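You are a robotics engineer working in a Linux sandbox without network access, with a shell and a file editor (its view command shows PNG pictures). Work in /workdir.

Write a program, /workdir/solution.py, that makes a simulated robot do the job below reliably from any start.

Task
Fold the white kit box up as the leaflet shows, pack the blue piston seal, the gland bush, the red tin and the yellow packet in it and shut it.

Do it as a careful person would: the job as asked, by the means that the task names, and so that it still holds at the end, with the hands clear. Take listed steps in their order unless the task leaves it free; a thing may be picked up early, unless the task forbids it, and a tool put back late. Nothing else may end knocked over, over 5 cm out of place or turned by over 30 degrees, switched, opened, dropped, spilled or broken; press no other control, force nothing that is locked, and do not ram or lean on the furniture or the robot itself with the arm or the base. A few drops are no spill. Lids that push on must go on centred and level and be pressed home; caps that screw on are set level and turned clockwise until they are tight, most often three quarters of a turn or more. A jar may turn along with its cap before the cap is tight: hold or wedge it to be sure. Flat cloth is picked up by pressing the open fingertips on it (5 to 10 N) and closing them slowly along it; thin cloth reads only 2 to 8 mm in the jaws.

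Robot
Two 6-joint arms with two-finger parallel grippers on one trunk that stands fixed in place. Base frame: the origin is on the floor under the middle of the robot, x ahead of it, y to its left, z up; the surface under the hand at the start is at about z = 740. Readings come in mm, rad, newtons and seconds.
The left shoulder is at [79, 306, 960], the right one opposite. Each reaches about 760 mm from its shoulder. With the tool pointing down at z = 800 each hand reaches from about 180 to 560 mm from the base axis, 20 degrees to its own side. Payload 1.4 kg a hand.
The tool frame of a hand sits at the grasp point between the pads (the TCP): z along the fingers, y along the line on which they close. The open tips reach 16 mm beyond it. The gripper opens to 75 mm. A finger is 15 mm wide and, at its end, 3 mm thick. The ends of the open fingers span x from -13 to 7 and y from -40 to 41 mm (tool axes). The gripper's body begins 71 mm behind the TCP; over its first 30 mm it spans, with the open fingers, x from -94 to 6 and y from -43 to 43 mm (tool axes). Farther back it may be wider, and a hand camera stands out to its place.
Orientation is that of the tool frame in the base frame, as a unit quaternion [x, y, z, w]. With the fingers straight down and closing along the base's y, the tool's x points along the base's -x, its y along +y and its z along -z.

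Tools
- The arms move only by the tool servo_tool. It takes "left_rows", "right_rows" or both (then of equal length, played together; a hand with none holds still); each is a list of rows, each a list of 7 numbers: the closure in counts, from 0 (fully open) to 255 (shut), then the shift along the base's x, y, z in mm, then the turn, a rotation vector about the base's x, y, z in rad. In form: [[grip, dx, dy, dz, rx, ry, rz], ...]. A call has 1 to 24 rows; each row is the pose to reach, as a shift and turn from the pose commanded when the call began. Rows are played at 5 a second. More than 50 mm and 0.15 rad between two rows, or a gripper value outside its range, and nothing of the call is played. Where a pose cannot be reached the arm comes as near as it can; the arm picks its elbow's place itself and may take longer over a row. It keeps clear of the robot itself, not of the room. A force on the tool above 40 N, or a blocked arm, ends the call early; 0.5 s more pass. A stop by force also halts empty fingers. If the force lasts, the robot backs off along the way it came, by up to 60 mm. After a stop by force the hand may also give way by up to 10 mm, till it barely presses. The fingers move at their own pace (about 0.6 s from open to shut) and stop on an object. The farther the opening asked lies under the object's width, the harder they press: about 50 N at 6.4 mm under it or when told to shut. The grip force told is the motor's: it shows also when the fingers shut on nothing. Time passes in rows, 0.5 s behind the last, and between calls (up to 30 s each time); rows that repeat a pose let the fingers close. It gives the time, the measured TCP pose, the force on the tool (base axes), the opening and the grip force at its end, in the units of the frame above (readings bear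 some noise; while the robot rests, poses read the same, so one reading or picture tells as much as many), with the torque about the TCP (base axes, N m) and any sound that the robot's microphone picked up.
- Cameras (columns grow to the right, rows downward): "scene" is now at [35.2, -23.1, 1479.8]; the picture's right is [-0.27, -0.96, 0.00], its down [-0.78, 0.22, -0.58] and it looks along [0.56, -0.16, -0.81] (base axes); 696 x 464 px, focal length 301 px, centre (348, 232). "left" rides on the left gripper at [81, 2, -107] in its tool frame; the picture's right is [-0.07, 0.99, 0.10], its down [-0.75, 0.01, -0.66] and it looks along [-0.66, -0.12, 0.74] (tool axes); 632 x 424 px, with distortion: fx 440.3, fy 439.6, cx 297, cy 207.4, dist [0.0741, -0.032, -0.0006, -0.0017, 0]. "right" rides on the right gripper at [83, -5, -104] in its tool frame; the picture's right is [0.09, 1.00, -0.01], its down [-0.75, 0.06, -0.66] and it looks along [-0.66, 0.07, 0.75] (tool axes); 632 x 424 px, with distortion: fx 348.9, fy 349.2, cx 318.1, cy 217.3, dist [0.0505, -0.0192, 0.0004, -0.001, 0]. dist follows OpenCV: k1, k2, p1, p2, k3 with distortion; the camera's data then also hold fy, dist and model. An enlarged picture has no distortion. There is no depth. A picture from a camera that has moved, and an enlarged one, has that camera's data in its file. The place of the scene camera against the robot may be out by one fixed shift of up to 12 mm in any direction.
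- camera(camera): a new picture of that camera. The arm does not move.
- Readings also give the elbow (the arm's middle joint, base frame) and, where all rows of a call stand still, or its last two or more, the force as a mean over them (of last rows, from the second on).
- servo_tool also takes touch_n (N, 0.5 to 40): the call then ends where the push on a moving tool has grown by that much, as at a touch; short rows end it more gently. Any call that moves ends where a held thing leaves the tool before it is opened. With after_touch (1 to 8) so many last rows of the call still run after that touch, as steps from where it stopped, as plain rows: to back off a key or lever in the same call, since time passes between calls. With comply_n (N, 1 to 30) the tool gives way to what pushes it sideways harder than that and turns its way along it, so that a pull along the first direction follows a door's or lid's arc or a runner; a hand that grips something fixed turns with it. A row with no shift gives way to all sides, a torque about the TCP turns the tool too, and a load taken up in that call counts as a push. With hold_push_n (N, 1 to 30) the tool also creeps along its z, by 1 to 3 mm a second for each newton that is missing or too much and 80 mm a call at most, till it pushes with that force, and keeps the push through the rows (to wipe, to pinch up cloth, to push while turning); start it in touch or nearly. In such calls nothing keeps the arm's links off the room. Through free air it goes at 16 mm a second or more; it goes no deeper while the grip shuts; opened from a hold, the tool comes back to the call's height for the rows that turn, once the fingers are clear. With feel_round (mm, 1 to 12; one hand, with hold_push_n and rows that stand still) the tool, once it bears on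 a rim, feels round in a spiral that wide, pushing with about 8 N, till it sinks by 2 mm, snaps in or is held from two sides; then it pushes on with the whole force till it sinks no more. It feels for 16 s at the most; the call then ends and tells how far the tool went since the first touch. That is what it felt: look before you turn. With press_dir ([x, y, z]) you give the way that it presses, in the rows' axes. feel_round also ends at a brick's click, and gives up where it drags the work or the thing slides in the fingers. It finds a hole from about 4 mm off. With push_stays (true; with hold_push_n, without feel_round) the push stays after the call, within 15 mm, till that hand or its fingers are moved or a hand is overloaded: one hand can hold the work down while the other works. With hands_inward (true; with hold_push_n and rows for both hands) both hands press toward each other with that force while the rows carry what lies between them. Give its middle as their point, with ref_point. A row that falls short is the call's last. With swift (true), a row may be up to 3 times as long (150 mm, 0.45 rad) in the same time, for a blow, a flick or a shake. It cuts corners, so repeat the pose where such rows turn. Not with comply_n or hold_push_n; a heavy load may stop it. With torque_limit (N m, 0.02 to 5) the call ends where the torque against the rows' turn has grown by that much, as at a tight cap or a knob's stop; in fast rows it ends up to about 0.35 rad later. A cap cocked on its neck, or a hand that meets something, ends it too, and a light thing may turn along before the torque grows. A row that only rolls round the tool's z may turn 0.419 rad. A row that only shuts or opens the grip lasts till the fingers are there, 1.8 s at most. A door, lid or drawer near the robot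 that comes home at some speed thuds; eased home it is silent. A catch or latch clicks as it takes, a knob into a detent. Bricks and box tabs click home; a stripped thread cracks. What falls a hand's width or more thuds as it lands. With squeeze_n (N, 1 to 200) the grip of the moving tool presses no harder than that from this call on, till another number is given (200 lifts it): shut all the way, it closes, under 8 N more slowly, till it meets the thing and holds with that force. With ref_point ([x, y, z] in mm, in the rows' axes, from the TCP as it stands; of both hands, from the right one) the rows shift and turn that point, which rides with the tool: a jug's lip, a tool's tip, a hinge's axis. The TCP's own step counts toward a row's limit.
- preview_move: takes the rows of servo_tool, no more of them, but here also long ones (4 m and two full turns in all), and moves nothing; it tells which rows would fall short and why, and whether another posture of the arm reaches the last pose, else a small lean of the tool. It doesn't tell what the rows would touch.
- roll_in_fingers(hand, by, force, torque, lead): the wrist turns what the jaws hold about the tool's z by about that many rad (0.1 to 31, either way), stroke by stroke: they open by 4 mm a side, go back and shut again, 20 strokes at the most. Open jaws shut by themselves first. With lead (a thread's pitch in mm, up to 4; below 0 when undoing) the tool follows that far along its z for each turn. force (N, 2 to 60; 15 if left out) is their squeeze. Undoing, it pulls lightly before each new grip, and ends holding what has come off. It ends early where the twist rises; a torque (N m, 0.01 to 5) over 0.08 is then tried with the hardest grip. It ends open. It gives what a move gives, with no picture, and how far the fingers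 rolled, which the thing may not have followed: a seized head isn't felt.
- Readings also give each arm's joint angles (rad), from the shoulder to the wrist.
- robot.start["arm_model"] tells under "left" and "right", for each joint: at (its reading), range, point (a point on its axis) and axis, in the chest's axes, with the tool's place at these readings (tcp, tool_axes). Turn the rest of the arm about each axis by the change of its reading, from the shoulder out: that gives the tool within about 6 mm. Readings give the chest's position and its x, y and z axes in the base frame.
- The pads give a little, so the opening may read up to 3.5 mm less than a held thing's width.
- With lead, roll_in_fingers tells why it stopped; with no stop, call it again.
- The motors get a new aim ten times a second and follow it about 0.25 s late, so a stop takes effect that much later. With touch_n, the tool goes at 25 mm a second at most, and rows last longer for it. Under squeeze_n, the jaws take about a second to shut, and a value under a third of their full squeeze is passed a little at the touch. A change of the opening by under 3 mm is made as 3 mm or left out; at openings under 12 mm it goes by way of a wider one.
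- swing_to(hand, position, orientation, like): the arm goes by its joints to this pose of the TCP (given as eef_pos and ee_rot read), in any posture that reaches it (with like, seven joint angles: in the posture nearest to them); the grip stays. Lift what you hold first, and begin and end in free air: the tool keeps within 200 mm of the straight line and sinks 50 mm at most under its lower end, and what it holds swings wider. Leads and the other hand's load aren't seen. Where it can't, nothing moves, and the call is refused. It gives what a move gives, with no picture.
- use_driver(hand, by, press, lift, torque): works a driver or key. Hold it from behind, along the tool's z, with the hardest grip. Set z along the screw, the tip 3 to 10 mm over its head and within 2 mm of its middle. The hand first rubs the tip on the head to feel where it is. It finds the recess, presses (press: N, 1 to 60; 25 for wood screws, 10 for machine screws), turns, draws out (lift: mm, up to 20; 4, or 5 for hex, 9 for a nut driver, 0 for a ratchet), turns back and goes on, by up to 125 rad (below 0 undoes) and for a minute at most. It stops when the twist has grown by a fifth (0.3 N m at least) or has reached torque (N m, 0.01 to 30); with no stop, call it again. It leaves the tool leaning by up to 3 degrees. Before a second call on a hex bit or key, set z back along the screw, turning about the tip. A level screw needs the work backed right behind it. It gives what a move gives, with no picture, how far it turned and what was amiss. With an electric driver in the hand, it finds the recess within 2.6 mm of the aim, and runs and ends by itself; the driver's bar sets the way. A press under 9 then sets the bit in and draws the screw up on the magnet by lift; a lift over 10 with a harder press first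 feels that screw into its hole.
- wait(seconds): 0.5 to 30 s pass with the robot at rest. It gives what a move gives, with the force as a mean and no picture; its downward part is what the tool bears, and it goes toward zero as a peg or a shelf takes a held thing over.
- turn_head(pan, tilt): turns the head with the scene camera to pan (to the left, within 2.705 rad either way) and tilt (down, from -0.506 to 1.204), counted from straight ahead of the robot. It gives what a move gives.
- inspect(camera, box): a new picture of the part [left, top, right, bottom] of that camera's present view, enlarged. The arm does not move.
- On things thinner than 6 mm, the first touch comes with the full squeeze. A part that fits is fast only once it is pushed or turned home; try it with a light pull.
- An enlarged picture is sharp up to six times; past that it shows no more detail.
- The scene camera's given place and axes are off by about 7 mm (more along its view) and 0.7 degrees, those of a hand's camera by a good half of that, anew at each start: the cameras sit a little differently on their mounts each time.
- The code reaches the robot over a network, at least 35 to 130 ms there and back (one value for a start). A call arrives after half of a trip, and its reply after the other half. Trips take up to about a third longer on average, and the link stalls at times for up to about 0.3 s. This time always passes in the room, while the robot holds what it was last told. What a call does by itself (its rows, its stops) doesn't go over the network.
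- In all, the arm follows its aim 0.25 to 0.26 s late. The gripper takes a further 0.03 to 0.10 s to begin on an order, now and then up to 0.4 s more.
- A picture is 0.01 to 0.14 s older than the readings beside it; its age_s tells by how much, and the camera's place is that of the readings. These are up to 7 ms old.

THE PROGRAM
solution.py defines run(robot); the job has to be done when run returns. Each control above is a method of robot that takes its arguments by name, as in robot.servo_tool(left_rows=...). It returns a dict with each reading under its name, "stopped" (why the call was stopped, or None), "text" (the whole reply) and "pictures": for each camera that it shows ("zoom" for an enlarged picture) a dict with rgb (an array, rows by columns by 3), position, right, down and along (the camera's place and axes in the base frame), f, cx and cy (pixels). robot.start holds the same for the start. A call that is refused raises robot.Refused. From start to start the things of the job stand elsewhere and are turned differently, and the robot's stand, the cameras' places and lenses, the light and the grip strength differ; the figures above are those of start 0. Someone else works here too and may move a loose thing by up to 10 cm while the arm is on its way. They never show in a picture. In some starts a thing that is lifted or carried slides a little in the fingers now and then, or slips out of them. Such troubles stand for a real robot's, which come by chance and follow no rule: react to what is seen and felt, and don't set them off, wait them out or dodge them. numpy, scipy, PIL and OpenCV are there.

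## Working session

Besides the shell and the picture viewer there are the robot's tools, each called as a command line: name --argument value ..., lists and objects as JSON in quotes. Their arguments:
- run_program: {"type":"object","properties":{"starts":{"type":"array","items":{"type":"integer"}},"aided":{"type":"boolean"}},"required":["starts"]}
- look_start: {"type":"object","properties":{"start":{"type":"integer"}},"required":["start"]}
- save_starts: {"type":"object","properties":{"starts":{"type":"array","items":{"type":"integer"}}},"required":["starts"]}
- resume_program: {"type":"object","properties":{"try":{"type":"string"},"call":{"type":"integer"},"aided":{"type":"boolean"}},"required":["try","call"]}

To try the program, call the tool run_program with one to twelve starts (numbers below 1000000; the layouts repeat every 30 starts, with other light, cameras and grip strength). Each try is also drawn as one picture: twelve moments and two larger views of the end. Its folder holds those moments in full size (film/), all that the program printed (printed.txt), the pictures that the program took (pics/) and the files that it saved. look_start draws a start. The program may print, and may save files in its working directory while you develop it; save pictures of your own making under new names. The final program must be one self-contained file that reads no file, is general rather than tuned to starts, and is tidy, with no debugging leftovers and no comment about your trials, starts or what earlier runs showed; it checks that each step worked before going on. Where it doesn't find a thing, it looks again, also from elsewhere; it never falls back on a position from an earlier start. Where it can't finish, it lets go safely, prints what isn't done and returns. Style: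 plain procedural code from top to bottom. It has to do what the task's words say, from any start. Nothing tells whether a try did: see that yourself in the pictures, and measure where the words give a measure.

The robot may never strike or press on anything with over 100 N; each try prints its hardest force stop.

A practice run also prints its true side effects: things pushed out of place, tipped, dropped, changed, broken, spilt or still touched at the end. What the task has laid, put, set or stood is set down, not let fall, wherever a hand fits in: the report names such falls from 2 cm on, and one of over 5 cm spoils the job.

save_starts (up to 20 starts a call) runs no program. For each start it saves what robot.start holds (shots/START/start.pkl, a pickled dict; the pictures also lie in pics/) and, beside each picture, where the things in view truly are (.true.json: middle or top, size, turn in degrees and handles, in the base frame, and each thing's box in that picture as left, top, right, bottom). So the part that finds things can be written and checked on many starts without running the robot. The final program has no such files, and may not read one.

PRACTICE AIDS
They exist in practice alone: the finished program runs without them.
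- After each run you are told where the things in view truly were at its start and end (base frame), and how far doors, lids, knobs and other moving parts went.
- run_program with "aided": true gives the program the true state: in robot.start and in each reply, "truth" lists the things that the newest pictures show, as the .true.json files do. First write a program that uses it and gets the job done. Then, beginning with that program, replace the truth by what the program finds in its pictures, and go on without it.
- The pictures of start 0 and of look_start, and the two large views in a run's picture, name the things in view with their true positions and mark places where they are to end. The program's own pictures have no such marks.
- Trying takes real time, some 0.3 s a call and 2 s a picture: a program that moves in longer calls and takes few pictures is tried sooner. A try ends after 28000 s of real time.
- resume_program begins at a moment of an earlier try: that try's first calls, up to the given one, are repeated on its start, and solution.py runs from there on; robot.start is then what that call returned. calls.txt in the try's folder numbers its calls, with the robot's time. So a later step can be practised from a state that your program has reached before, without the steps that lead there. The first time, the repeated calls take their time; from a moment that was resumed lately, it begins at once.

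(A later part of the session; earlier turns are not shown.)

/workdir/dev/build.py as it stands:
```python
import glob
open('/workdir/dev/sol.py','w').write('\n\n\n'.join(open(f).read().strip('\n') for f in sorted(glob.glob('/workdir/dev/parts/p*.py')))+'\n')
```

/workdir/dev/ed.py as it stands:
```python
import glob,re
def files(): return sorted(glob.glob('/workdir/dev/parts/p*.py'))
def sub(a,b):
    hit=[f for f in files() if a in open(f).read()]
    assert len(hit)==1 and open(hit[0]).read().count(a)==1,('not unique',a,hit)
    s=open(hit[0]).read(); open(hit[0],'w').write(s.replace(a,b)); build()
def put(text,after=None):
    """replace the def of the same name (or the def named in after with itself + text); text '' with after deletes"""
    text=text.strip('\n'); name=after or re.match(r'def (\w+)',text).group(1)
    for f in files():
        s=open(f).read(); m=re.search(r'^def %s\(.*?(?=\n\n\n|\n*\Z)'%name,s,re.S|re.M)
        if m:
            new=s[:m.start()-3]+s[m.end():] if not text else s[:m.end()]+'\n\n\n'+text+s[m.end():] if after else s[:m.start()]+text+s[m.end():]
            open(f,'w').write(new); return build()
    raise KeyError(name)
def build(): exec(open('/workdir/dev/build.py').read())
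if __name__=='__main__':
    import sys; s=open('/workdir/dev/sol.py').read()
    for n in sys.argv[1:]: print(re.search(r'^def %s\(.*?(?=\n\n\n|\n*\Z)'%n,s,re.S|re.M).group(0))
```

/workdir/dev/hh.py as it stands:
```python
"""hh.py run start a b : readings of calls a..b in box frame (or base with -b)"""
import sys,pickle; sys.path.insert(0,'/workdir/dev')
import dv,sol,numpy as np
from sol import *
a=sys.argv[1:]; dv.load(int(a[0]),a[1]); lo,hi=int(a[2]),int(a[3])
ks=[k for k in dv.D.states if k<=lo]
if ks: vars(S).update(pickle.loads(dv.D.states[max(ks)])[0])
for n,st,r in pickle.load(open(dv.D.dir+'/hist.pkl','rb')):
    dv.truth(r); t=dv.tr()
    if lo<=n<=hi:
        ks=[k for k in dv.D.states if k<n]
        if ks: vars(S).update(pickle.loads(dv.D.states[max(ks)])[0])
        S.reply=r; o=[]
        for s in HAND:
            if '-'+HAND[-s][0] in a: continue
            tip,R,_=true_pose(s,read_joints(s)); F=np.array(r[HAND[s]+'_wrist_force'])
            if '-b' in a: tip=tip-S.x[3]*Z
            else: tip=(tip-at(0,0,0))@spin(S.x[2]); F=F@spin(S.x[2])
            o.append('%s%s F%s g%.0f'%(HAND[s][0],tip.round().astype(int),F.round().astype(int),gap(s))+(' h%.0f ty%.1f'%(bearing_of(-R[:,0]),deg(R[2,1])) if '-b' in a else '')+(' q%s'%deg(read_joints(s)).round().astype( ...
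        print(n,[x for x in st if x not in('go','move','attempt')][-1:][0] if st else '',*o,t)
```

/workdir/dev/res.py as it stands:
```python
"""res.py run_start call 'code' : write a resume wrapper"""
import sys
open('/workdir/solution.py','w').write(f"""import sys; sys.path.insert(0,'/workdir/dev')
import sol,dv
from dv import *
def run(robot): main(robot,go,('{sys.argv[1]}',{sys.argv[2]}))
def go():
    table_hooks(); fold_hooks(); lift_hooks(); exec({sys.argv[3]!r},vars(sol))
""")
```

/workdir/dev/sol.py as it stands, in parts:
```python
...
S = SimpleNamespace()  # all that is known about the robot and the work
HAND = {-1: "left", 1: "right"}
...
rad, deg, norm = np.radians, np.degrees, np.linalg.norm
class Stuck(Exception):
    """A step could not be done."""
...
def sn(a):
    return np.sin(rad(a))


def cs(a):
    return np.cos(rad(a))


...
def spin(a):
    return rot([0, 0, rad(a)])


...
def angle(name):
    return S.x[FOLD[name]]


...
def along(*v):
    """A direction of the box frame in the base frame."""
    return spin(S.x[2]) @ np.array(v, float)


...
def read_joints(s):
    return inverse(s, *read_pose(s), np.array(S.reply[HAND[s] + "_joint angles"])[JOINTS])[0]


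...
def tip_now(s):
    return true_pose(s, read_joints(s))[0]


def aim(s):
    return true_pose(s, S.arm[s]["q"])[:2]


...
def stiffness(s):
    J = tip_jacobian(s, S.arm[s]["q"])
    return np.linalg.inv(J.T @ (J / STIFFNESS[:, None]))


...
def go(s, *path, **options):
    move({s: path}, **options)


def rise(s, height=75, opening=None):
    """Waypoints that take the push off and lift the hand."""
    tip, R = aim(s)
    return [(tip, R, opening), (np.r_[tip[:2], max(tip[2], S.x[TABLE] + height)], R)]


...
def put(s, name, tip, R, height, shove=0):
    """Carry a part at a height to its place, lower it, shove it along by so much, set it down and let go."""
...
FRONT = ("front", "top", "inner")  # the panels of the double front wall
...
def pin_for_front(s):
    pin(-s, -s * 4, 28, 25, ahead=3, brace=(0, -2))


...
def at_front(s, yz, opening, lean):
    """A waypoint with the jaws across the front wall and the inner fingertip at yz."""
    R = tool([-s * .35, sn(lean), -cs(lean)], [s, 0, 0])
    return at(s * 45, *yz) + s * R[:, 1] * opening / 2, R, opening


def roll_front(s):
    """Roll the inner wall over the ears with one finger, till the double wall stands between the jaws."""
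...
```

```bash
cd /workdir && cat runs/096_start65/log.txt | tail -60; python3 dev/hh.py 96 65 376 418
```

```text
5 blank 0.94 [371.4 -13.9 -87.2]
25 place [430.   0. -96.] [('y', [9.0, -5.0], 55.5), ('b', [10.0, -4.0], 180.0), ('r', [12.0, -4.0], 180.0), ('g', [2.0, 13.0], 119.5)]
51 slide -90 [369.4  18.6 -96. ]
53 blank 0.97 [372.6  34.1 -97.6]
65 slide None [430.    0.  -97.6]
67 blank 0.95 [438.2   0.8 -99.5]
67 make_room t65 [ 4.2  0.8  0.5 11.1]
103 calibrate t96 [ 6.2 -0.7  0.5  0.4]
106 look t100 0.96 [ 4.9 -1.4  0.4]
LIFT 10 8 10 15 15 25 11
126 look t112 0.95 [ 4.9 -1.3  0.5] L11/11
LIFT 12 16 23 31 32 37 40
146 look t123 0.97 [ 4.9 -1.3  0.4] L16/17
180 look t143 0.89 [ 5.1 -1.2  0.4] L89/89 LF-39/-39 LB-38/-39
185 look t153 0.95 [ 5.  -0.8  0.5]
LIFT 10 7 9 14 0
201 look t164 0.94 [ 5.  -0.8  0.5] R0/0
LIFT 12 9 10 15 17 25 34 71
223 look t176 0.88 [ 5.1 -0.7  0.5] R44/44
255 look t196 0.85 [ 5.  -0.8  0.5] R90/90 RF-39/-39 RB-38/-39
258 look t202 0.93 [ 5.7 -1.2  0.5]
278 look t229 0.82 [ 5.7 -0.4  0.5] R92/90 RF93/90 RB88/90
283 look t237 0.83 [ 5.5 -0.7  0.5]
303 look t264 0.84 [ 5.9 -1.2  0.5] L90/90 LF93/91 LB89/89
306 look t271 0.81 [ 5.9 -1.1  0.5]
LIFT 11 1/0/0 1/0/0 3/2/2 4/5/5 5/9/9 1/-0/-0
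330 look t287 0.75 [ 5.4 -1.4 -0.4] F0/1 T0/0
LIFT 12 2/-0/-0 2/0/-0 4/3/2 4/5/4 5/7/7 6/11/10 8/14/13 8/25/15 1/22/-1
358 look t304 0.78 [ 5.7 -1.9  0.3] F1/1 T19/22
361 look t310 0.81 [ 6.6 -1.   0.4]
STOP 367 stopped in row 4 (left hand): the held thing left the tool; the commanded pose is now the measured one
376 look t324 0.75 [ 6.8 -1.   0.4] F30/30 T26/25
396 roll_front t341 [442, -1, -102, 0] L90 R90 LF90 RF90 LB89 RB89 F88 T97 I53 | l e[-3  1 -2] F[ 0 -1 -3] g30
STOP 398 stopped in row 2 (left hand): the held thing left the tool; the commanded pose is now the measured one
STOP 400 stopped in row 3 (left hand): the held thing left the tool; the commanded pose is now the measured one
STOP 402 stopped in row 3 (left hand): the held thing left the tool; the commanded pose is now the measured one
STOP 404 stopped in row 3 (left hand): the held thing left the tool; the commanded pose is now the measured one
PRINT latch_front: stopped in row 3 (left hand): the held thing left the tool; the commanded pose is now the measured one
418 look t358 0.79 [ 5.6 -0.8  0.1] F51/50 T56/53 I41/39
421 look t363 0.84 [ 5.1 -1.2 -0.1]
441 roll_front t377 [443, 0, -103, 0] LF37 RF87 F0 T48 I38 | l e[  8 -19  -9] F[-2  1 -3] g30
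469 look t400 0.66 [ 5.8 -1.2  0.3] L89/82 LF92/62 F18/13 T28/48 I53/38
472 look t410 0.76 [ 6.1 -0.9  0.7] LF91/62 T28/48 I53/38
492 roll_front t424 [443, 2, -103, 0] L85 | l e[ 1 -9 -8] F[-2  1 -2] g30
518 look t447 0.52 [ 6.1 -1.8  1.1] LF90/60 F19/13 T23/49 I58/37
521 look t453 0.75 [ 6.8 -0.4  1. ] LF90/60 T23/49 I57/37
541 roll_front t468 [442, 3, -103, 0] L80 LF30 T44 I35 | l e[ -5 -15  -9] F[-1  2 -2] g30
569 look t492 0.55 [ 5.4 -0.4 -0.1] LF90/57 F40/13 T67/44 I110/35
572 look t501 0.62 [ 6.1 -0.1  0.4] LF90/58 F38/13 T67/44 I111/35
592 roll_front t515 [442, 5, -102, 0] L85 LF36 T42 I32 | l e[  1 -10  -9] F[-2  2 -2] g30
620 look t538 0.59 [ 6.1 -0.4  0.3] LF90/57 F18/13 T33/42 I35/32
623 look t548 0.71 [ 6.4 -0.4  0.6] LF90/58 T33/42
643 roll_front t563 [441, 6, -102, 0] L80 LF30 T43 I35 | l e[ -5 -16  -9] F[-1  2 -2] g30
671 look t586 0.62 [ 6.  -0.5  0.2] LF89/56 F40/13 T67/43 I111/35
PRINT Gave up because the front wall's tabs do not click home. Not done: fold the box, pack the blue piston seal, pack the gland bush, pack the red tin, pack the yellow packet, shut the box.
685 end real886 t604 [441, 6, -102, 0] LF56 F13
378 roll_front l[ -45 -142   49] F[ 0 -2  0] g0 r[12 20 -4] F[ 3  0 27] g0 [442, -1, -102, 0] 
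380 roll_front l[ -46 -105   75] F[ 1 -2 -1] g0 r[12 20 -4] F[ 2  1 26] g0 [442, -1, -102, 0] F54 T29
382 roll_front l[-47 -85  80] F[ 0 -5  0] g0 r[12 20 -4] F[ 2  1 26] g0 [442, -1, -102, 0] F66 T34 I5
384 roll_front l[-47 -64  79] F[ 0 -3  0] g0 r[12 20 -4] F[ 2 -1 26] g0 [442, -1, -102, 0] F81 T36
386 roll_front l[-47 -52  71] F[ 0 -4  2] g15 r[12 20 -4] F[ 0  2 26] g0 [442, -1, -102, 0] F91 T44 I8
388 roll_front l[-47 -52  56] F[ 0 -2  3] g50 r[12 20 -4] F[ 2  1 27] g0 [442, -1, -102, 0] T62 I12
390 roll_front l[-46 -54  36] F[ 0 -1  3] g53 r[12 20 -4] F[ 3  0 27] g0 [442, -1, -102, 0] F88 T90
392 roll_front l[-46 -59  29] F[0 1 5] g54 r[12 20 -4] F[ 2  1 26] g0 [442, -1, -102, 0] LF89 F86 T93 I22
394 roll_front l[-47 -71  12] F[0 1 3] g45 r[12 20 -4] F[ 2  0 27] g0 [442, -1, -102, 0] F88 T98 I52
396 roll_front l[-48 -62  12] F[1 0 2] g30 r[12 20 -4] F[ 1  0 27] g0 [442, -1, -102, 0] 
398 latch_front l[-47 -64  12] F[0 0 0] g22 r[ 6 25  4] F[1 2 3] g0 [442, -1, -102, 0] T91 I70
400 latch_front l[-46 -64  12] F[-1  0 -1] g22 r[ 6 25  5] F[0 3 4] g0 [442, -1, -102, 0] 
402 latch_front l[-47 -64  12] F[0 0 0] g22 r[ 5 25  5] F[0 2 3] g0 [442, -1, -102, 0] 
404 latch_front l[-47 -64  12] F[-1  1  0] g22 r[ 5 25  4] F[0 2 3] g0 [442, -1, -102, 0] 
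406 let_go l[-58 -67  47] F[ 0 -1  0] g36 r[ 5 26  5] F[0 1 0] g0 [443, 3, -103, 0] F75 T68 I48
408 let_go l[-59 -65  89] F[ 0  0 -1] g36 r[ 5 26  5] F[1 0 0] g0 [443, 3, -103, 0] F50 T53 I39
409 let_go l[-59 -65  90] F[ 0  1 -1] g36 r[ 5 26  5] F[-1  0  1] g0 [443, 3, -103, 0] 
411 let_go l[-59 -65  90] F[ 0  1 -2] g36 r[31 24 39] F[-2  2 -1] g14 [443, 0, -103, 0] 
413 let_go l[-59 -65  90] F[ 0  0 -1] g36 r[30 25 91] F[ 0  1 -1] g14 [443, 0, -103, 0] 
414 let_go l[-59 -65  90] F[ 0 -1 -2] g36 r[27 27 93] F[-1  2  0] g14 [443, 0, -103, 0] 
416 look_at_front l[-135 -115   79] F[1 2 0] g75 r[26 27 94] F[-1  2 -1] g14 [443, 0, -103, 0] 
```

```bash
cd /workdir && python3 dev/ed.py move latch_front lock_front roll_front; wc dev/sol.py; cmp dev/sol.py solution.py
```

```text
def move(paths, speed=40, ramp=3, **options):
    """Play the hands' paths together, leaving out a few rows if need be; speed is in mm a row, ramp in N a row."""
    states, hands, stops, left_out = plan(paths, speed, ramp), list(paths), 0, 0
    at_rest = {s: read_pose(s) for s in HAND if s not in paths}
    while states:
        rows, index = make_rows(states, hands)
        short = re.search(r"row (\d+): ([^;]*)", call("preview_move", **rows)["text"])
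        if short:
            del states[index[int(short.group(1)) - 1]]
            left_out += 1
            if left_out > 5:
                raise Stuck(short.group(2))
            continue
        stopped = call("servo_tool", **rows, **options)["stopped"]
        row = re.search(r"row (\d+)", stopped or "")
        j = index[min(len(index), int(row.group(1))) - 1] if row else index[-1]
        S.arm, states = {s: dict(a) for s, a in states[j].items()}, states[j + (not stopped):]
        if stopped:
            hands, stops, options, S.unsure = list(HAND), stops + 1, {}, set(HAND)
            for s in HAND:
                S.arm[s]["command"] = at_rest.get(s, read_pose(s))
            if "left the tool" not in stopped or stops > 3:
                for s in HAND:
                    S.arm[s].update(q=read_joints(s), push=0 * Z)
                raise Stuck(stopped)
    for s in S.unsure & set(paths):
        if S.arm[s]["gap"] > 70 and aim(s)[0][2] > S.x[TABLE] + 60:
            command_afresh(s)
def latch_front(s):
    """Take the double wall loosely, press on its top with the other hand and pinch its foot till the tabs click."""
    before = S.clicks
    for opening in (22, 16, 11, 6):
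        width = max(opening, 9.7)
        go(s, *[(*at_front(s, (width - 75.4, 11), width, 2)[:2], opening, -4 * Z)] * 2)
    R, (tip, Q) = tool([s * sn(26), sn(4), -cs(26)], [-s * sn(8), -cs(8), 0]), aim(s)
    go(-s, *rise(-s), (at(-s * 60, -69, 70), R), (at(-s * 60, -69, 52), R), (at(-s * 60, -69, 47), R, 0, -24 * Z),
       speed=20, ramp=6)
    for squeeze, down in [(9, 10), (13, 14), (18, 20)]:
        if S.clicks < before + 2:
            go(s, *[(tip, Q, 0, -down * Z)] * 6, squeeze_n=squeeze)
    go(s, *[(tip, Q, 0, -6 * Z)] * 4, squeeze_n=5)
    go(s, *[(tip, Q, 40)] * 2, squeeze_n=200)
    park(-s)
def lock_front(s):
    before = S.clicks
    for tries in range(6):
        if attempt(roll_front, s):
            attempt(latch_front, s)
        if S.clicks < before + 2:
            look_at_front(s, ("front", 20, 95), ("top", 10, 100), ("inner", 0, 110))
        if S.clicks >= before + 2 or tries > 1 and angle("front") > 80 and sum(map(angle, FRONT)) > 255:
            S.x[[FOLD[name] for name in FRONT]] = 89.5, 83, 97
            S.x[[FOLD[name, k] for name in ("side", "front ear") for k in HAND]] = 89.5
            go(s, *rise(s, 80), (at(s * 110, -70, 80), aim(s)[1]), speed=20)
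            look(("front", 20, 95), hands=HAND)
            if angle("front") > 80:
                return
            before = S.clicks
            look_at_front(s, ("front", 20, 95), ("top", 10, 100), ("inner", 0, 110))
    raise Stuck("the front wall's tabs do not click home")
def roll_front(s):
    """Roll the inner wall over the ears with one finger, till the double wall stands between the jaws."""
    def on_inner(folds, off):
        a = np.cumsum(folds)
        return -74 - cs(a) @ [45, 6.9, 33] - off * sn(a[2]), sn(a) @ [45, 6.9, 33] - off * cs(a[2])

    pin_for_front(s)
    start = _, top, inner = [angle(name) for name in FRONT]
    if sum(start) > 225:
        go(s, *rise(s, 90), *[at_front(s, (-50, z), 45, 4) for z in (90, 50, 11)], speed=15)
        return
    go(s, *rise(s, 110), at_front(s, (on_inner(start, 22)[0], 110), 0, 20),
       *[at_front(s, on_inner(start, off), 0, 20) for off in (22, 15, 8)], speed=20)
    extra = 0 * Z
    for folds, off, opening, lean, push in [
            ((62, top + 3, inner), 6, 0, 20, (.7, 0)), ((76, top + 5, inner), 6, 0, 20, (.7, 0)),
            ((84, top + 10, inner + 3), 5, 0, 20, (1, -1)), ((90, top + 20, inner + 5), 4, 15, 18, (1, -2)),
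            ((90, 70, 7), 3, 50, 14, (1, -3)), ((90, 88, 10), 2, 55, 10, (0, -5)), ((90, 100, 15), 2, 55, 8, (-1, -6)),
            ((90, 103, 28), 1, 45, 6, (-2, -7)), ((90, 100, 43), 0, 30, 4, (0, -7))]:
        tip, R, _ = at_front(s, on_inner(folds, off), opening, lean)
        push = along(0, *push) + extra
        go(s, (tip + .4 * push, R, opening, push), speed=8)
        extra = extra + .5 * stiffness(s) @ along(*(aim(s)[0] - tip_now(s)) @ spin(S.x[2]) * [0, 1, 1])
        extra *= 3 / max(3, norm(extra))
 1909 12551 85333 dev/sol.py
```

```bash
cd /workdir && python3 dev/ed.py plan make_rows go call at_front look_at_front pin_for_front put_front_up raise_front attempt let_go fold_box; grep -n "^39[5-9]\|^40[0-5]" runs/096_start65/calls.txt | cut -c1-900
```

```text
def plan(paths, speed, ramp):
    """Each arm's state at every row along paths of (tip, tool axes[, opening[, push]])."""
    here = {s: (*aim(s), S.arm[s]["gap"], S.arm[s]["push"]) for s in paths}
    state, rows = S.arm, []
    for k in range(max(map(len, paths.values()))):
        there, n = {}, 1
        for s, path in paths.items():
            tip, R, opening, push = (*path[min(k, len(path) - 1)], None, None)[:4]
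            a = here[s]
            b = there[s] = tip, R, a[2] if opening is None else opening, 0 * Z if push is None else push
            n = max(n, norm(b[0] - a[0]) / speed, norm(rotvec(R @ a[1].T)) / .13, norm(b[3] - a[3]) / ramp)
        for u in np.linspace(0, 1, int(np.ceil(n - .01)) + 1)[1:]:
            state = dict(state)
            for s, old in state.items():
                q, opening, push = old["q"], old["gap"], old["push"]
                if s in paths:
                    a, b = here[s], there[s]
                    tip, opening, push = (a[j] + (b[j] - a[j]) * u for j in (0, 2, 3))
                    q, lean = true_inverse(s, tip, rot(u * rotvec(b[1] @ a[1].T)) @ a[1], q)
                    if lean > 30:
                        raise Stuck(f"the {HAND[s]} hand cannot reach {tip.round()}")
                lag = np.clip(old["lag"] + 2 * (q - old["q"]), -LAG, LAG)
                low, high = S.model[s]["range"]
                command = np.clip(q + lag + tip_jacobian(s, q) @ push / STIFFNESS, low + .04, high - .04)
                state[s] = dict(q=q, lag=lag, gap=opening, push=push, command=forward(s, command)[:2])
            rows.append(state)
        here = there
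    return rows
def make_rows(states, hands):
    """The arguments of one call that plays the first states, and for each row the number of its state."""
    rows, index = {s: [] for s in hands}, []
    last = {s: S.arm[s]["command"] for s in hands}
    for j, state in enumerate(states):
        step = {s: (state[s]["command"][0] - last[s][0], rotvec(state[s]["command"][1] @ last[s][1].T)) for s in hands}
        n = int(max(max(norm(d) / 48, norm(w) / .135) for d, w in step.values())) + 1
        if index and (len(index) + n > 24 or max(norm(r[-1][4:]) for r in rows.values()) > 1.4):
            break
        for s in hands:
            p, R = S.arm[s]["command"]
            for u in np.linspace(0, 1, n + 1)[1:]:
                rows[s].append([round(255 * (1 - state[s]["gap"] / 75))] + np.r_[
                    last[s][0] + u * step[s][0] - p, rotvec(rot(u * step[s][1]) @ last[s][1] @ R.T)].tolist())
            last[s] = state[s]["command"]
        index += [j] * n
    return {HAND[s] + "_rows": r for s, r in rows.items()}, index
def go(s, *path, **options):
    move({s: path}, **options)
def call(name, **arguments):
    reply = getattr(S.robot, name)(**arguments)
    if "left_eef_pos" in reply:
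        S.reply = reply
        S.clicks += sum(line.count("click") for line in reply["text"].split("\n") if "heard" in line)
    return reply
def at_front(s, yz, opening, lean):
    """A waypoint with the jaws across the front wall and the inner fingertip at yz."""
    R = tool([-s * .35, sn(lean), -cs(lean)], [s, 0, 0])
    return at(s * 45, *yz) + s * R[:, 1] * opening / 2, R, opening
def look_at_front(s, *changed):
    go(s, *rise(s, 80), (at(s * 135, -115, 80), tool(-Z, [s, -.2, 0]), 75))
    look(*changed, hands=[s])
def pin_for_front(s):
    pin(-s, -s * 4, 28, 25, ahead=3, brace=(0, -2))
def put_front_up(s):
    """Break the front wall's lower and upper crease, in the order in which they give, and raise it."""
    for inward in (11, 12, 13, 12, 14, 15) * 3:
        if angle("top") > 14:
            attempt(raise_front, s)
            look_at_front(s, ("front", 0, 80), ("top", 0, 55))
        else:
            attempt(crease_top, s) if angle("front") > 33 else attempt(lift_front, s, inward)
            look_at_front(s, ("front", -2, 55), ("top", -2, 55))
        if angle("top") > 14 and angle("front") > 28:
            return
    raise Stuck("the front wall does not stay up")
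def raise_front(s):
    """Scoop up the inner wall, grip it and carry it up, which sets the front wall's crease."""
    def pose(front, lean):
        return (at(s * 25, -74 - 45 * cs(front) - 18 * sn(lean), 45 * sn(front) + 18 * cs(lean)),
                tool([-s * .4, sn(lean), -cs(lean)], [s, 0, 0]))

    pin_for_front(s)
    tip, R = pose(0, 20)
    go(s, (at(s * 25, -152, 70), R, 60), (at(s * 25, -152, 17), R), (at(s * 25, -140, 17), R, 45),
       (tip, R, 20), (tip, R, 8), speed=20)
    go(s, *[(tip, R, 0)] * 2)
    go(s, *[(*pose(front, lean), 0, 5 * along(0, sn(front), cs(front)))
            for front, lean in [(20, 20), (40, 17), (60, 10), (88, 0), (88, 0)]], speed=6)
    tip = pose(60, 0)[0]
    go(s, pose(88, 0), (tip, pose(0, 10)[1], 30), (tip + 50 * Z, R), speed=15)
def attempt(action, *arguments):
    """Do an action and tell whether it ran to its end; if not, let go, so that it can be tried again."""
    try:
        action(*arguments)
        return True
    except (Stuck, S.robot.Refused) as trouble:
        print(f"{action.__name__}: {trouble}")
        let_go()
        return False
def let_go():
    """Stop pushing with both hands at once, set down what is held, open the jaws, draw them back and lift them."""
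    for s in HAND:
        try:
            pushing = {k: [aim(k)] for k in HAND if S.arm[k]["push"].any()}
            if pushing:
                move(pushing, ramp=6)
            tip, R = aim(s)
            if S.held.pop(s, None) and gap(s) > 20:
                tip = above(*tip[:2], 8)
                go(s, (tip, R), speed=12)
            go(s, *[(tip, R, min(75, gap(s) + 14))] * 3, (tip - 40 * R[:, 2], R), speed=15, ramp=6, squeeze_n=200)
            go(s, *rise(s, 90), speed=15)
            command_afresh(s)
        except (Stuck, S.robot.Refused) as trouble:
            print("while letting go:", trouble)
def fold_box():
    for s in (-1, 1):
        put_side_up(s)
    for s in (1, -1):
        turn_ears_in(s)
    put_front_up(-1)
    lock_front(-1)
    put_lid_up(1)
    bend_flap(1)
    for s in (-1, 1):
        stand_wing_up(s)
    park(-1)
    set_tray_down(1)
    S.x[ROCK] = 0
    park(1)
    look(("back", 10, 60), hands=HAND)
395:395 339.7 s preview_move
396:396 340.9 s servo_tool
397:397 341.0 s preview_move
398:398 343.0 s servo_tool
399:399 343.0 s preview_move
400:400 344.3 s servo_tool
401:401 344.4 s preview_move
402:402 346.1 s servo_tool
403:403 346.2 s preview_move
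404:404 348.0 s servo_tool
405:405 348.1 s preview_move
```

```bash
cd /workdir && grep -h "^STOP" runs/09[2-6]_*/log.txt | sed 's/STOP [0-9]* //; s/row [0-9]*//' | cut -c1-80 | sort | uniq -c; grep -c "left the tool" runs/09[2-6]_*/log.txt
```

```text
      2 stopped in  (left hand): the force on the tool passed its limit at 40 N (the rea
     51 stopped in  (left hand): the held thing left the tool; the commanded pose is now
      1 stopped in  (right hand): the force on the tool passed its limit at 40 N (the re
      1 stopped in  (right hand): the held thing left the tool; the commanded pose is no
runs/092_start52/log.txt:2
runs/092_start53/log.txt:2
runs/092_start54/log.txt:2
runs/092_start56/log.txt:2
runs/092_start57/log.txt:3
runs/092_start58/log.txt:3
runs/092_start59/log.txt:1
runs/092_start63/log.txt:2
runs/092_start69/log.txt:1
runs/092_start73/log.txt:2
runs/092_start74/log.txt:2
runs/092_start78/log.txt:3
runs/093_start74/log.txt:0
runs/094_start74/log.txt:2
runs/096_start61/log.txt:1
runs/096_start62/log.txt:2
runs/096_start64/log.txt:2
runs/096_start65/log.txt:6
runs/096_start67/log.txt:2
runs/096_start68/log.txt:2
runs/096_start70/log.txt:1
runs/096_start71/log.txt:1
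runs/096_start72/log.txt:2
runs/096_start75/log.txt:2
runs/096_start79/log.txt:3
runs/096_start85/log.txt:2
```

```bash
cd /workdir && for d in runs/09[26]_*; do echo $d $(grep -A1 -B1 "left the tool" $d/log.txt | grep -v "^--" | cut -c1-28 | sed 's/stopped in//' | tr '\n' '|'); done | cut -c1-330; ls runs/096_start65; sed -n 1,80p dev/lg.py | head -60
```

```text
runs/092_start52 368 roll_front t321 [437, -4|STOP 374 row 2 (l|NOTE 382 heard: click, click|600 close g [-6.9 0.6] [90.|STOP 616 row 1 (l|618 pick t575 [351, -46, -87|
runs/092_start53 452 roll_front t390 [441, -7|STOP 456 row 2 (l|STOP 460 row 2 (l|NOTE 464 heard: click, click|
runs/092_start54 528 look t490 0.75 [-1.9 -2.|STOP 530 row 12 (|543 look t507 0.69 [-2.1 -2.|563 roll_front t524 [467, 26|STOP 567 row 2 (l|NOTE 577 heard: click, click|
runs/092_start56 438 look t356 0.82 [10.7 4.|STOP 440 row 12 (|453 look t372 0.69 [9.9 4.6 |473 roll_front t388 [423, 2,|STOP 479 row 2 (l|NOTE 487 heard: click, click|
runs/092_start57 420 roll_front t389 [436, 10|STOP 426 row 2 (l|NOTE 434 heard: click, click|708 pick t699 [353, -2, -89,|STOP 712 row 7 (l|PRINT carry_in: the red tin |801 pick t777 [353, -2, -89,|STOP 805 row 6 (r|PRINT carry_in: the yellow p|
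runs/092_start58 47 pick t35 [477, -7, -119, |STOP 51 row 7 (le|PRINT advance_blank: the gla|478 roll_front t437 [455, 50|STOP 482 row 2 (l|STOP 486 row 2 (l|NOTE 494 heard: click, click|
runs/092_start59 373 roll_front t337 [426, 4,|STOP 379 row 2 (l|NOTE 389 heard: click, click|
runs/092_start63 531 look t436 0.82 [ 2.7 -8.|STOP 533 row 12 (|546 look t452 0.63 [ 1.9 -7.|566 roll_front t468 [436, -1|STOP 572 row 2 (l|NOTE 580 heard: click, click|
runs/092_start69 470 roll_front t408 [430, -1|STOP 476 row 2 (l|NOTE 486 heard: click, click|
runs/092_start73 349 look t321 0.78 [ 1.6 -1.|STOP 351 row 12 (|364 look t337 0.74 [ 1.4 -1.|384 roll_front t356 [432, 9,|STOP 390 row 2 (l|NOTE 402 heard: click, click|
runs/092_start74 531 look t502 0.85 [-5. 1.|STOP 533 row 12 (|546 look t519 0.76 [-5.3 1.|566 roll_front t538 [436, -3|STOP 570 row 2 (l|NOTE 588 heard: click, click|
runs/092_start78 363 look t317 0.80 [5.4 6.3 |STOP 365 row 12 (|378 look t332 0.72 [6. 6.6 |398 roll_front t349 [426, -1|STOP 402 row 2 (l|STOP 406 row 2 (l|NOTE 414 heard: click, click|
runs/096_start61 416 look t371 0.77 [-3.3 -8.|STOP 422 row 4 (l|431 look t387 0.70 [-2.8 -8.|
runs/096_start62 390 look t346 0.80 [-0.3 -4.|STOP 392 row 12 (|405 look t362 0.71 [-0.9 -4.|425 roll_front t379 [458, -3|STOP 431 row 2 (l|NOTE 435 heard: click, click|
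runs/096_start64 622 look t551 0.78 [ 1.1 -8.|STOP 624 row 12 (|637 look t567 0.77 [ 0.8 -8.|657 roll_front t582 [432, 0,|STOP 663 row 2 (l|NOTE 671 heard: click, click|
runs/096_start65 361 look t310 0.81 [ 6.6 -1.|STOP 367 row 4 (l|376 look t324 0.75 [ 6.8 -1.|396 roll_front t341 [442, -1|STOP 398 row 2 (l|STOP 400 row 3 (l|STOP 402 row 3 (l|STOP 404 row 3 (l|PRINT latch_front: stopped i|418 look t358 0.79 [ 5.6 -0.|
runs/096_start67 463 look t421 0.81 [0.8 5.2 |STOP 465 row 12 (|478 look t442 0.73 [0.6 4.4 |498 roll_front t458 [432, 2,|STOP 504 row 2 (l|NOTE 506 heard: click, click|
runs/096_start68 421 roll_front t391 [434, -1|STOP 427 row 2 (l|STOP 429 row 3 (l|NOTE 437 heard: click, click|
runs/096_start70 375 look t317 0.80 [-9.1 6.|STOP 377 row 12 (|390 look t333 0.64 [-8.9 6.|
runs/096_start71 464 roll_front t398 [436, -1|STOP 468 row 2 (l|NOTE 486 heard: click, click|
runs/096_start72 628 roll_front t539 [453, 9,|STOP 632 row 2 (l|STOP 636 row 2 (l|NOTE 652 heard: click, click|
runs/096_start75 453 look t400 0.79 [8.7 1.6 |STOP 455 row 12 (|468 look t416 0.68 [7.7 0.6 |488 roll_front t433 [436, -1|STOP 494 row 2 (l|NOTE 504 heard: click, click|
runs/096_start79 414 look t385 0.77 [ 5.8 -2.|STOP 416 row 12 (|429 look t402 0.74 [ 5.7 -1.|449 roll_front t418 [414, -1|STOP 453 row 2 (l|STOP 457 row 2 (l|NOTE 465 heard: click, click|
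runs/096_start85 355 look t301 0.83 [ 2.8 -3.|STOP 357 row 12 (|370 look t317 0.68 [ 3.5 -3.|390 roll_front t334 [418, -4|STOP 396 row 2 (l|NOTE 404 heard: click, click|
calls.txt
film
film.png
hist.pkl
log.txt
looks.pkl
pics
printed.txt
solution.py
states.pkl
views.pkl
"""compact logs: lg.py run [starts] ; one line a start, anomalies only"""
import sys,glob,re
OPT=sys.argv; FULL='-f' in sys.argv; sys.argv=[a for a in sys.argv if a[0]!='-']
run=int(sys.argv[1]); ds=[f'/workdir/runs/{run:03d}_start{n}' for n in sys.argv[2:]] or sorted(glob.glob(f'/workdir/runs/{run:03d}_start*'))
for d in ds:
    o=[]; prev=[]
    for l in open(d+'/log.txt').read().split('\n'):
        w=l.split()
        if not w: continue
        sq=lambda t:re.sub(r'\[ ','[',re.sub(r'\s+',' ',re.sub(r'(\d)\.\d?(?=[ \]])',r'\1',t)))
        if w[0]=='STOP' and 'left the tool' in l: o.append(w[1]+'lt')
        elif 'click' in l and w[0]=='NOTE': o.append('click'*l.count('click'))
        elif len(w)>1 and w[1]=='look':
            rest=l.split(']',1)[1].split(); rest=[re.sub(r'(-?\d+)/(-?\d+)',lambda m:m.group(2) if abs(int(m.group(1))-int(m.group(2)))<7 else m.group(0),x) for x in rest]
            rest=[x for x in rest if x not in prev or '/' not in x]; prev=l.split()
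            if rest: o.append(w[0]+':'+' '.join(rest)+(' '+w[3] if float(w[3])<.58 else ''))
        elif len(w)>1 and w[1] in('close','put','calibrate','make_room'): pass
        elif w[0]=='LIFT': o.append('^'+str(max(int(x.split('/')[0]) for x in w[2:])))
        elif len(w)>1 and w[1]=='pick': o.append('pick'+w[-1])
        elif len(w)>1 and w[1]=='blank': o.append(sq('='+l[l.index('['):]))
        elif len(w)>1 and w[1] in('slide','place'): o.append(sq(l[l.index(' ')+1:l.index(']')+1]).replace('slide None','D').replace('slide','T'))
        elif len(w)>1 and w[1] in('crease_top','roll_front','tip_box','raise_lid','twist_wings','twist_flap','shut_lid','end'): o.append(re.sub(r' (L|R|LF|RF|LB|RB)(8[6-9]|9[0-2])\b','',sq(l.split('|')[0])).replace(',','').strip())
        elif w[0]=='PRINT' and 'stopped in row' in l: o.append(w[1])
        else: o.append('\n  '+l.split('(the readings')[0].split('Not done')[0][:150]+'\n ')
    o=[x for i,x in enumerate(o) if not(x.startswith(('\n','place','=')) and x in o[:i]) and not('SHORT' in x and 'SHORT' in o[i-1])]
    if not FULL: o=[x[0] if x[:2] in('D ','T ') else x for x in o if x[0]!='=']
    if '-v' not in OPT:
        ok=r'(\d+:(L|R)(8[7-9]|9\d) (.F-3\d .B-3\d|.F(89|9\d) .B(8[6-9]|9\d))|\d+ roll_front .* F(8[7-9]|90) T9\d I5\d|\d+:F89|\d+ tip_box .* 1[2-6]\].*|\d+ raise_lid .* B(8[5-9]|90) Lid\d RW\d|\d+ twist_wings .* B3\d Lid0 LW5\d RW(5\d|6[0-2])|\d+:B3\d LW5\d RW(5\d|6[0-2])|\d+ twist_flap .*Fl(5[6-9]|6\d)|\d+:B3\d Fl(5[6-9]|6\d)/\?|\d+:B3\d( rock3\d|/\?)?|\s*SHORT \d+ ..twist_flap.. r row 17.*\s*|\d+lt)$'
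        o=[x for x in o if not re.match(ok,x)]; o=[re.sub(r' rock3\d$','',x).replace('pickg','g') for x in o]
    print('==',d.split('_')[-1],'; '.join(o))
```

```bash
cd /workdir && python3 dev/hh.py 96 65 418 470; python3 dev/ed.py pin rise; ls runs/096_start65/pics | sed -n 1,200p | tr '\n' ' ' | cut -c1-2500
```

```text
420 hold l[-130 -118   79] F[1 2 0] g75 r[12 21 -4] F[ 2  1 26] g0 [443, 0, -103, 0] 
423 roll_front l[-45 -79  63] F[-1 -3  0] g0 r[12 21 -5] F[ 2  1 27] g0 [443, 0, -103, 0] 
425 roll_front l[-45 -62  61] F[ 0 -2  1] g0 r[12 21 -5] F[ 1  1 26] g0 [443, 0, -103, 0] F63 T58
427 roll_front l[-45 -46  57] F[ 0 -2  1] g0 r[12 21 -5] F[ 1  0 27] g0 [443, 0, -103, 0] F69 T63 I42
429 roll_front l[-44 -35  45] F[ 0 -2  0] g0 r[12 21 -5] F[ 2  0 27] g0 [443, 0, -103, 0] F72 T71 I47
431 roll_front l[-44 -33  35] F[1 0 2] g15 r[12 21 -5] F[ 0  1 27] g0 [443, 0, -103, 0] F48 I50
433 roll_front l[-45 -51  50] F[ 0  3 -1] g50 r[12 21 -5] F[ 1  1 28] g0 [443, 0, -103, 0] L83 LF71 RF87 F27 T52 I38
435 roll_front l[-43 -60  39] F[-1  1  5] g55 r[12 21 -5] F[ 2  1 26] g0 [443, 0, -103, 0] L92 LF51 F0
437 roll_front l[-41 -76  23] F[ 0 -1  9] g55 r[12 21 -5] F[ 2  1 28] g0 [443, 0, -103, 0] LF37 T50
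439 roll_front l[-37 -82  12] F[3 0 6] g45 r[12 21 -5] F[ 2  1 27] g0 [443, 0, -103, 0] T48
441 roll_front l[-37 -81   5] F[ 2 -2  4] g30 r[12 21 -5] F[ 1  1 28] g0 [443, 0, -103, 0] L89
443 latch_front l[-38 -80   6] F[ 1 -5  3] g22 r[12 21 -5] F[ 1  0 27] g0 [443, 0, -103, 0] L87 LF40
445 latch_front l[-38 -79   6] F[1 1 3] g16 r[12 21 -5] F[ 1  1 27] g0 [443, 0, -103, 0] 
447 latch_front l[-38 -78   6] F[2 1 2] g11 r[12 21 -5] F[ 1  1 27] g0 [443, 0, -103, 0] LF43 F2
449 latch_front l[-38 -79   6] F[1 2 1] g6 r[12 21 -5] F[ 2  1 27] g0 [443, 0, -103, 0] 
451 latch_front l[-39 -79   6] F[2 2 2] g6 r[ 72 -76  38] F[ 2 -2 26] g0 [443, 1, -103, 0] R92
453 latch_front l[-40 -81   5] F[1 1 6] g0 r[ 73 -76  37] F[ 1 -1 26] g0 [443, 1, -103, 0] LF46 F0
455 latch_front l[-40 -82   4] F[ 1  0 10] g0 r[ 72 -76  37] F[ 1 -1 26] g0 [443, 1, -103, 0] 
457 latch_front l[-41 -83   4] F[ 1  1 15] g0 r[ 72 -76  37] F[ 2 -1 27] g0 [443, 1, -103, 0] 
459 latch_front l[-40 -81   5] F[ 1 -1  3] g0 r[ 72 -76  37] F[ 2 -1 27] g0 [443, 1, -103, 0] 
461 latch_front l[-41 -73   9] F[0 1 0] g40 r[ 72 -76  37] F[ 1 -1 26] g0 [443, 1, -103, 0] L84 LF36 F5
463 park l[-41 -74   9] F[1 0 0] g40 r[190 -21  98] F[ 1 -2 -1] g75 [443, 1, -103, 0] R90
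465 look_at_front l[-134 -119   78] F[ 0 -1  0] g75 r[190 -21  98] F[ 2 -3  0] g75 [443, 2, -103, 0] L82 LF62 F13
def pin(s, x, y, force, **lean):
    """Hold the floor down, and see that the box has not been moved meanwhile."""
    for _ in range(3):
        if S.arm[s]["push"].any() and norm(aim(s)[0] - at(x, y, 4)) < 8:
            return
        if -s * (aim(-s)[0] - at(0, 0, 0)) @ along(1, 0, 0) < 100:
            park(-s)
        hold(s, x, y, force, **lean)
        look()
def rise(s, height=75, opening=None):
    """Waypoints that take the push off and lift the hand."""
    tip, R = aim(s)
    return [(tip, R, opening), (np.r_[tip[:2], max(tip[2], S.x[TABLE] + height)], R)]
000_left.json 000_left.png 000_right.json 000_right.png 000_scene.json 000_scene.png 004_scene.json 004_scene.png 005_zoom.json 005_zoom.png 006_scene.json 006_scene.png 009_scene.json 009_scene.png 014_left.json 014_left.png 015_right.json 015_right.png 026_left.json 026_left.png 027_right.json 027_right.png 030_left.json 030_left.png 031_right.json 031_right.png 035_left.json 035_left.png 036_right.json 036_right.png 039_left.json 039_left.png 040_right.json 040_right.png 058_scene.json 058_scene.png 059_zoom.json 059_zoom.png 074_scene.json 074_scene.png 075_zoom.json 075_zoom.png 083_left.json 083_left.png 084_right.json 084_right.png 087_left.json 087_left.png 088_right.json 088_right.png 092_left.json 092_left.png 093_right.json 093_right.png 096_left.json 096_left.png 097_right.json 097_right.png 100_left.json 100_left.png 101_right.json 101_right.png 105_left.json 105_left.png 106_right.json 106_right.png 120_zoom.json 120_zoom.png 141_zoom.json 141_zoom.png 142_left.json 142_left.png 162_zoom.json 162_zoom.png 163_left.json 163_left.png 199_zoom.json 199_zoom.png 200_left.json 200_left.png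 206_zoom.json 206_zoom.png 222_zoom.json 222_zoom.png 223_right.json 223_right.png 246_zoom.json 246_zoom.png 247_right.json 247_right.png 279_zoom.json 279_zoom.png 280_right.json 280_right.png 284_zoom.json 284_zoom.png 305_zoom.json 305_zoom.png 306_right.json 306_right.png 312_zoom.json 312_zoom.png 333_zoom.json 333_zoom.png 334_left.json 334_left.png 337_zoom.json 337_zoom.png 361_zoom.json 361_zoom.png 362_left.json 362_left.png 390_zoom.json 390_zoom.png 391_left.json 391_left.png 395_zoom.json 395_zoom.png 409_zoom.json 409_zoom.png 410_left.json 410_left.png 453_zoom.json 453_zoom.png 454_left.json 454_left.png 457_zoom.json 457_zoom.png 504_zoom.json 504_zoom.png 505_left.json 505_left.png 506_zoom.json 506_zoom.png 507_left.json 507_left.png 511_zoom.json 511_zoom.png 557_zoom.json 557_zoom.png 558_left.json 558_left.png 561_zoom.json 561_zoom.png 608_zoom.json 608_zoom.png 609_left.json 609_left.png 610_zoom.json 610_zoom.png 611_left.json 611_left.png 614_zoom.json 614_zoom.png 661_zoom.json 661_zoom.png 662_left.json 662_left.png 663_zoom.json 663_zoom.png 664_left.json 664_left.png 667_zoom.json 667_zoom.png 713_zoom.json 713_zoom.png 714_left.json 714_left.png 715_zoom.json 715_zoom.png 716_left.json 716_left.png 
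```

```bash
cd /workdir/dev && cat > /tmp/e1.py <<'EOF'
from ed import *
sub('''            if "left the tool" not in stopped or stops > 3:
                for s in HAND:
                    S.arm[s].update(q=read_joints(s), push=0 * Z)
                raise Stuck(stopped)
''','''            stuck = "left the tool" not in stopped or stops > 5
            for s in HAND if stuck else at_rest if stops == 3 else ():
                S.arm[s].update(q=read_joints(s), push=0 * Z)
                states = [{**state, s: S.arm[s]} for state in states]
            if stuck:
                raise Stuck(stopped)
''')
put('''def roll_front(s):
    """Roll the inner wall over the ears with one finger, till the double wall stands between the jaws."""
    def on_inner(off, *folds):
        a = np.cumsum(folds)
        return -74 - cs(a) @ [45, 6.9, 33] - off * sn(a[2]), sn(a) @ [45, 6.9, 33] - off * cs(a[2])

    pin_for_front(s)
    start = _, top, inner = [angle(name) for name in FRONT]
    if sum(start) > 225:
        go(s, *rise(s, 90), *[at_front(s, (-50, z), 45, 4) for z in (90, 50, 11)], speed=15)
        return
    go(s, *rise(s, 110), at_front(s, (on_inner(22, *start)[0], 110), 0, 20),
       *[at_front(s, on_inner(off, *start), 0, 20) for off in (22, 15, 8)], speed=20)
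    if inner < 22:
        stages = [(on_inner(6, 62, top + 3, inner), 0, 20, (.7, 0)), (on_inner(6, 76, top + 5, inner), 0, 20, (.7, 0)),
                  (on_inner(5, 84, top + 10, inner + 3), 0, 20, (1, -1)),
                  (on_inner(4, 90, top + 20, inner + 5), 15, 18, (1, -2)),
                  (on_inner(3, 90, 70, 7), 50, 14, (1, -3)), (on_inner(2, 90, 88, 10), 55, 10, (0, -5)),
                  (on_inner(2, 90, 100, 15), 55, 8, (-1, -6)), (on_inner(1, 90, 103, 28), 45, 6, (-2, -7))]
    else:
        # A creased inner wall is too limp to keep the outer one up, so the other finger does that.
        stages = [((-66, 58), 20, 20, (.7, 0)), ((-64, 56), 54, 20, (.7, 0)), ((-62, 48), 50, 20, (.7, -1)),
                  ((-54, 47), 36, 20, (1, -1)), ((-44, 45), 35, 16, (1, -2)), ((-44, 30), 34, 8, (0, -5))]
    extra = 0 * Z
    for yz, opening, lean, push in stages + [(on_inner(0, 90, 100, 43), 30, 4, (0, -7))]:
        tip, R, _ = at_front(s, yz, opening, lean)
        push = along(0, *push) + extra
        go(s, (tip + .4 * push, R, opening, push), speed=8)
        extra = extra + .5 * stiffness(s) @ along(*(aim(s)[0] - tip_now(s)) @ spin(S.x[2]) * [0, 1, 1])
        extra *= 3 / max(3, norm(extra))
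''')
EOF
PYTHONPATH=. python3 /tmp/e1.py; cd ..; python3 dev/res.py 096_start65 418 'lock_front(-1)'; awk 'length>120' dev/sol.py; grep -h "look" runs/09[26]_*/log.txt | grep " I[0-9]" | head -20
```

```text
453 look t372 0.69 [9.9 4.6 0. ] F38/40 T30/17 I0/9
341 look t306 0.84 [ 4.3 -7.9 -1.2] F5/9 T39/29 I0/7
401 look t363 0.85 [ 3.7 -7.6 -1. ] F89/89 I98/91
546 look t452 0.63 [ 1.9 -7.8 -1.4] F37/40 T32/14 I0/8
431 look t387 0.70 [-2.8 -8.4 -0.3] F12/13 T30/24 I0/8
418 look t358 0.79 [ 5.6 -0.8  0.1] F51/50 T56/53 I41/39
469 look t400 0.66 [ 5.8 -1.2  0.3] L89/82 LF92/62 F18/13 T28/48 I53/38
472 look t410 0.76 [ 6.1 -0.9  0.7] LF91/62 T28/48 I53/38
518 look t447 0.52 [ 6.1 -1.8  1.1] LF90/60 F19/13 T23/49 I58/37
521 look t453 0.75 [ 6.8 -0.4  1. ] LF90/60 T23/49 I57/37
569 look t492 0.55 [ 5.4 -0.4 -0.1] LF90/57 F40/13 T67/44 I110/35
572 look t501 0.62 [ 6.1 -0.1  0.4] LF90/58 F38/13 T67/44 I111/35
620 look t538 0.59 [ 6.1 -0.4  0.3] LF90/57 F18/13 T33/42 I35/32
671 look t586 0.62 [ 6.  -0.5  0.2] LF89/56 F40/13 T67/43 I111/35
386 look t353 0.77 [-4.9 -0.9 -0.7] F5/5 T43/38 I0/6
389 look t360 0.81 [-4.4 -1.  -0.7] I0/6
372 look t310 0.81 [-8.8  5.8  0.7] F-2/0 T32/25 I0/6
375 look t317 0.80 [-9.1  6.   0.7] T32/25 I0/6
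```

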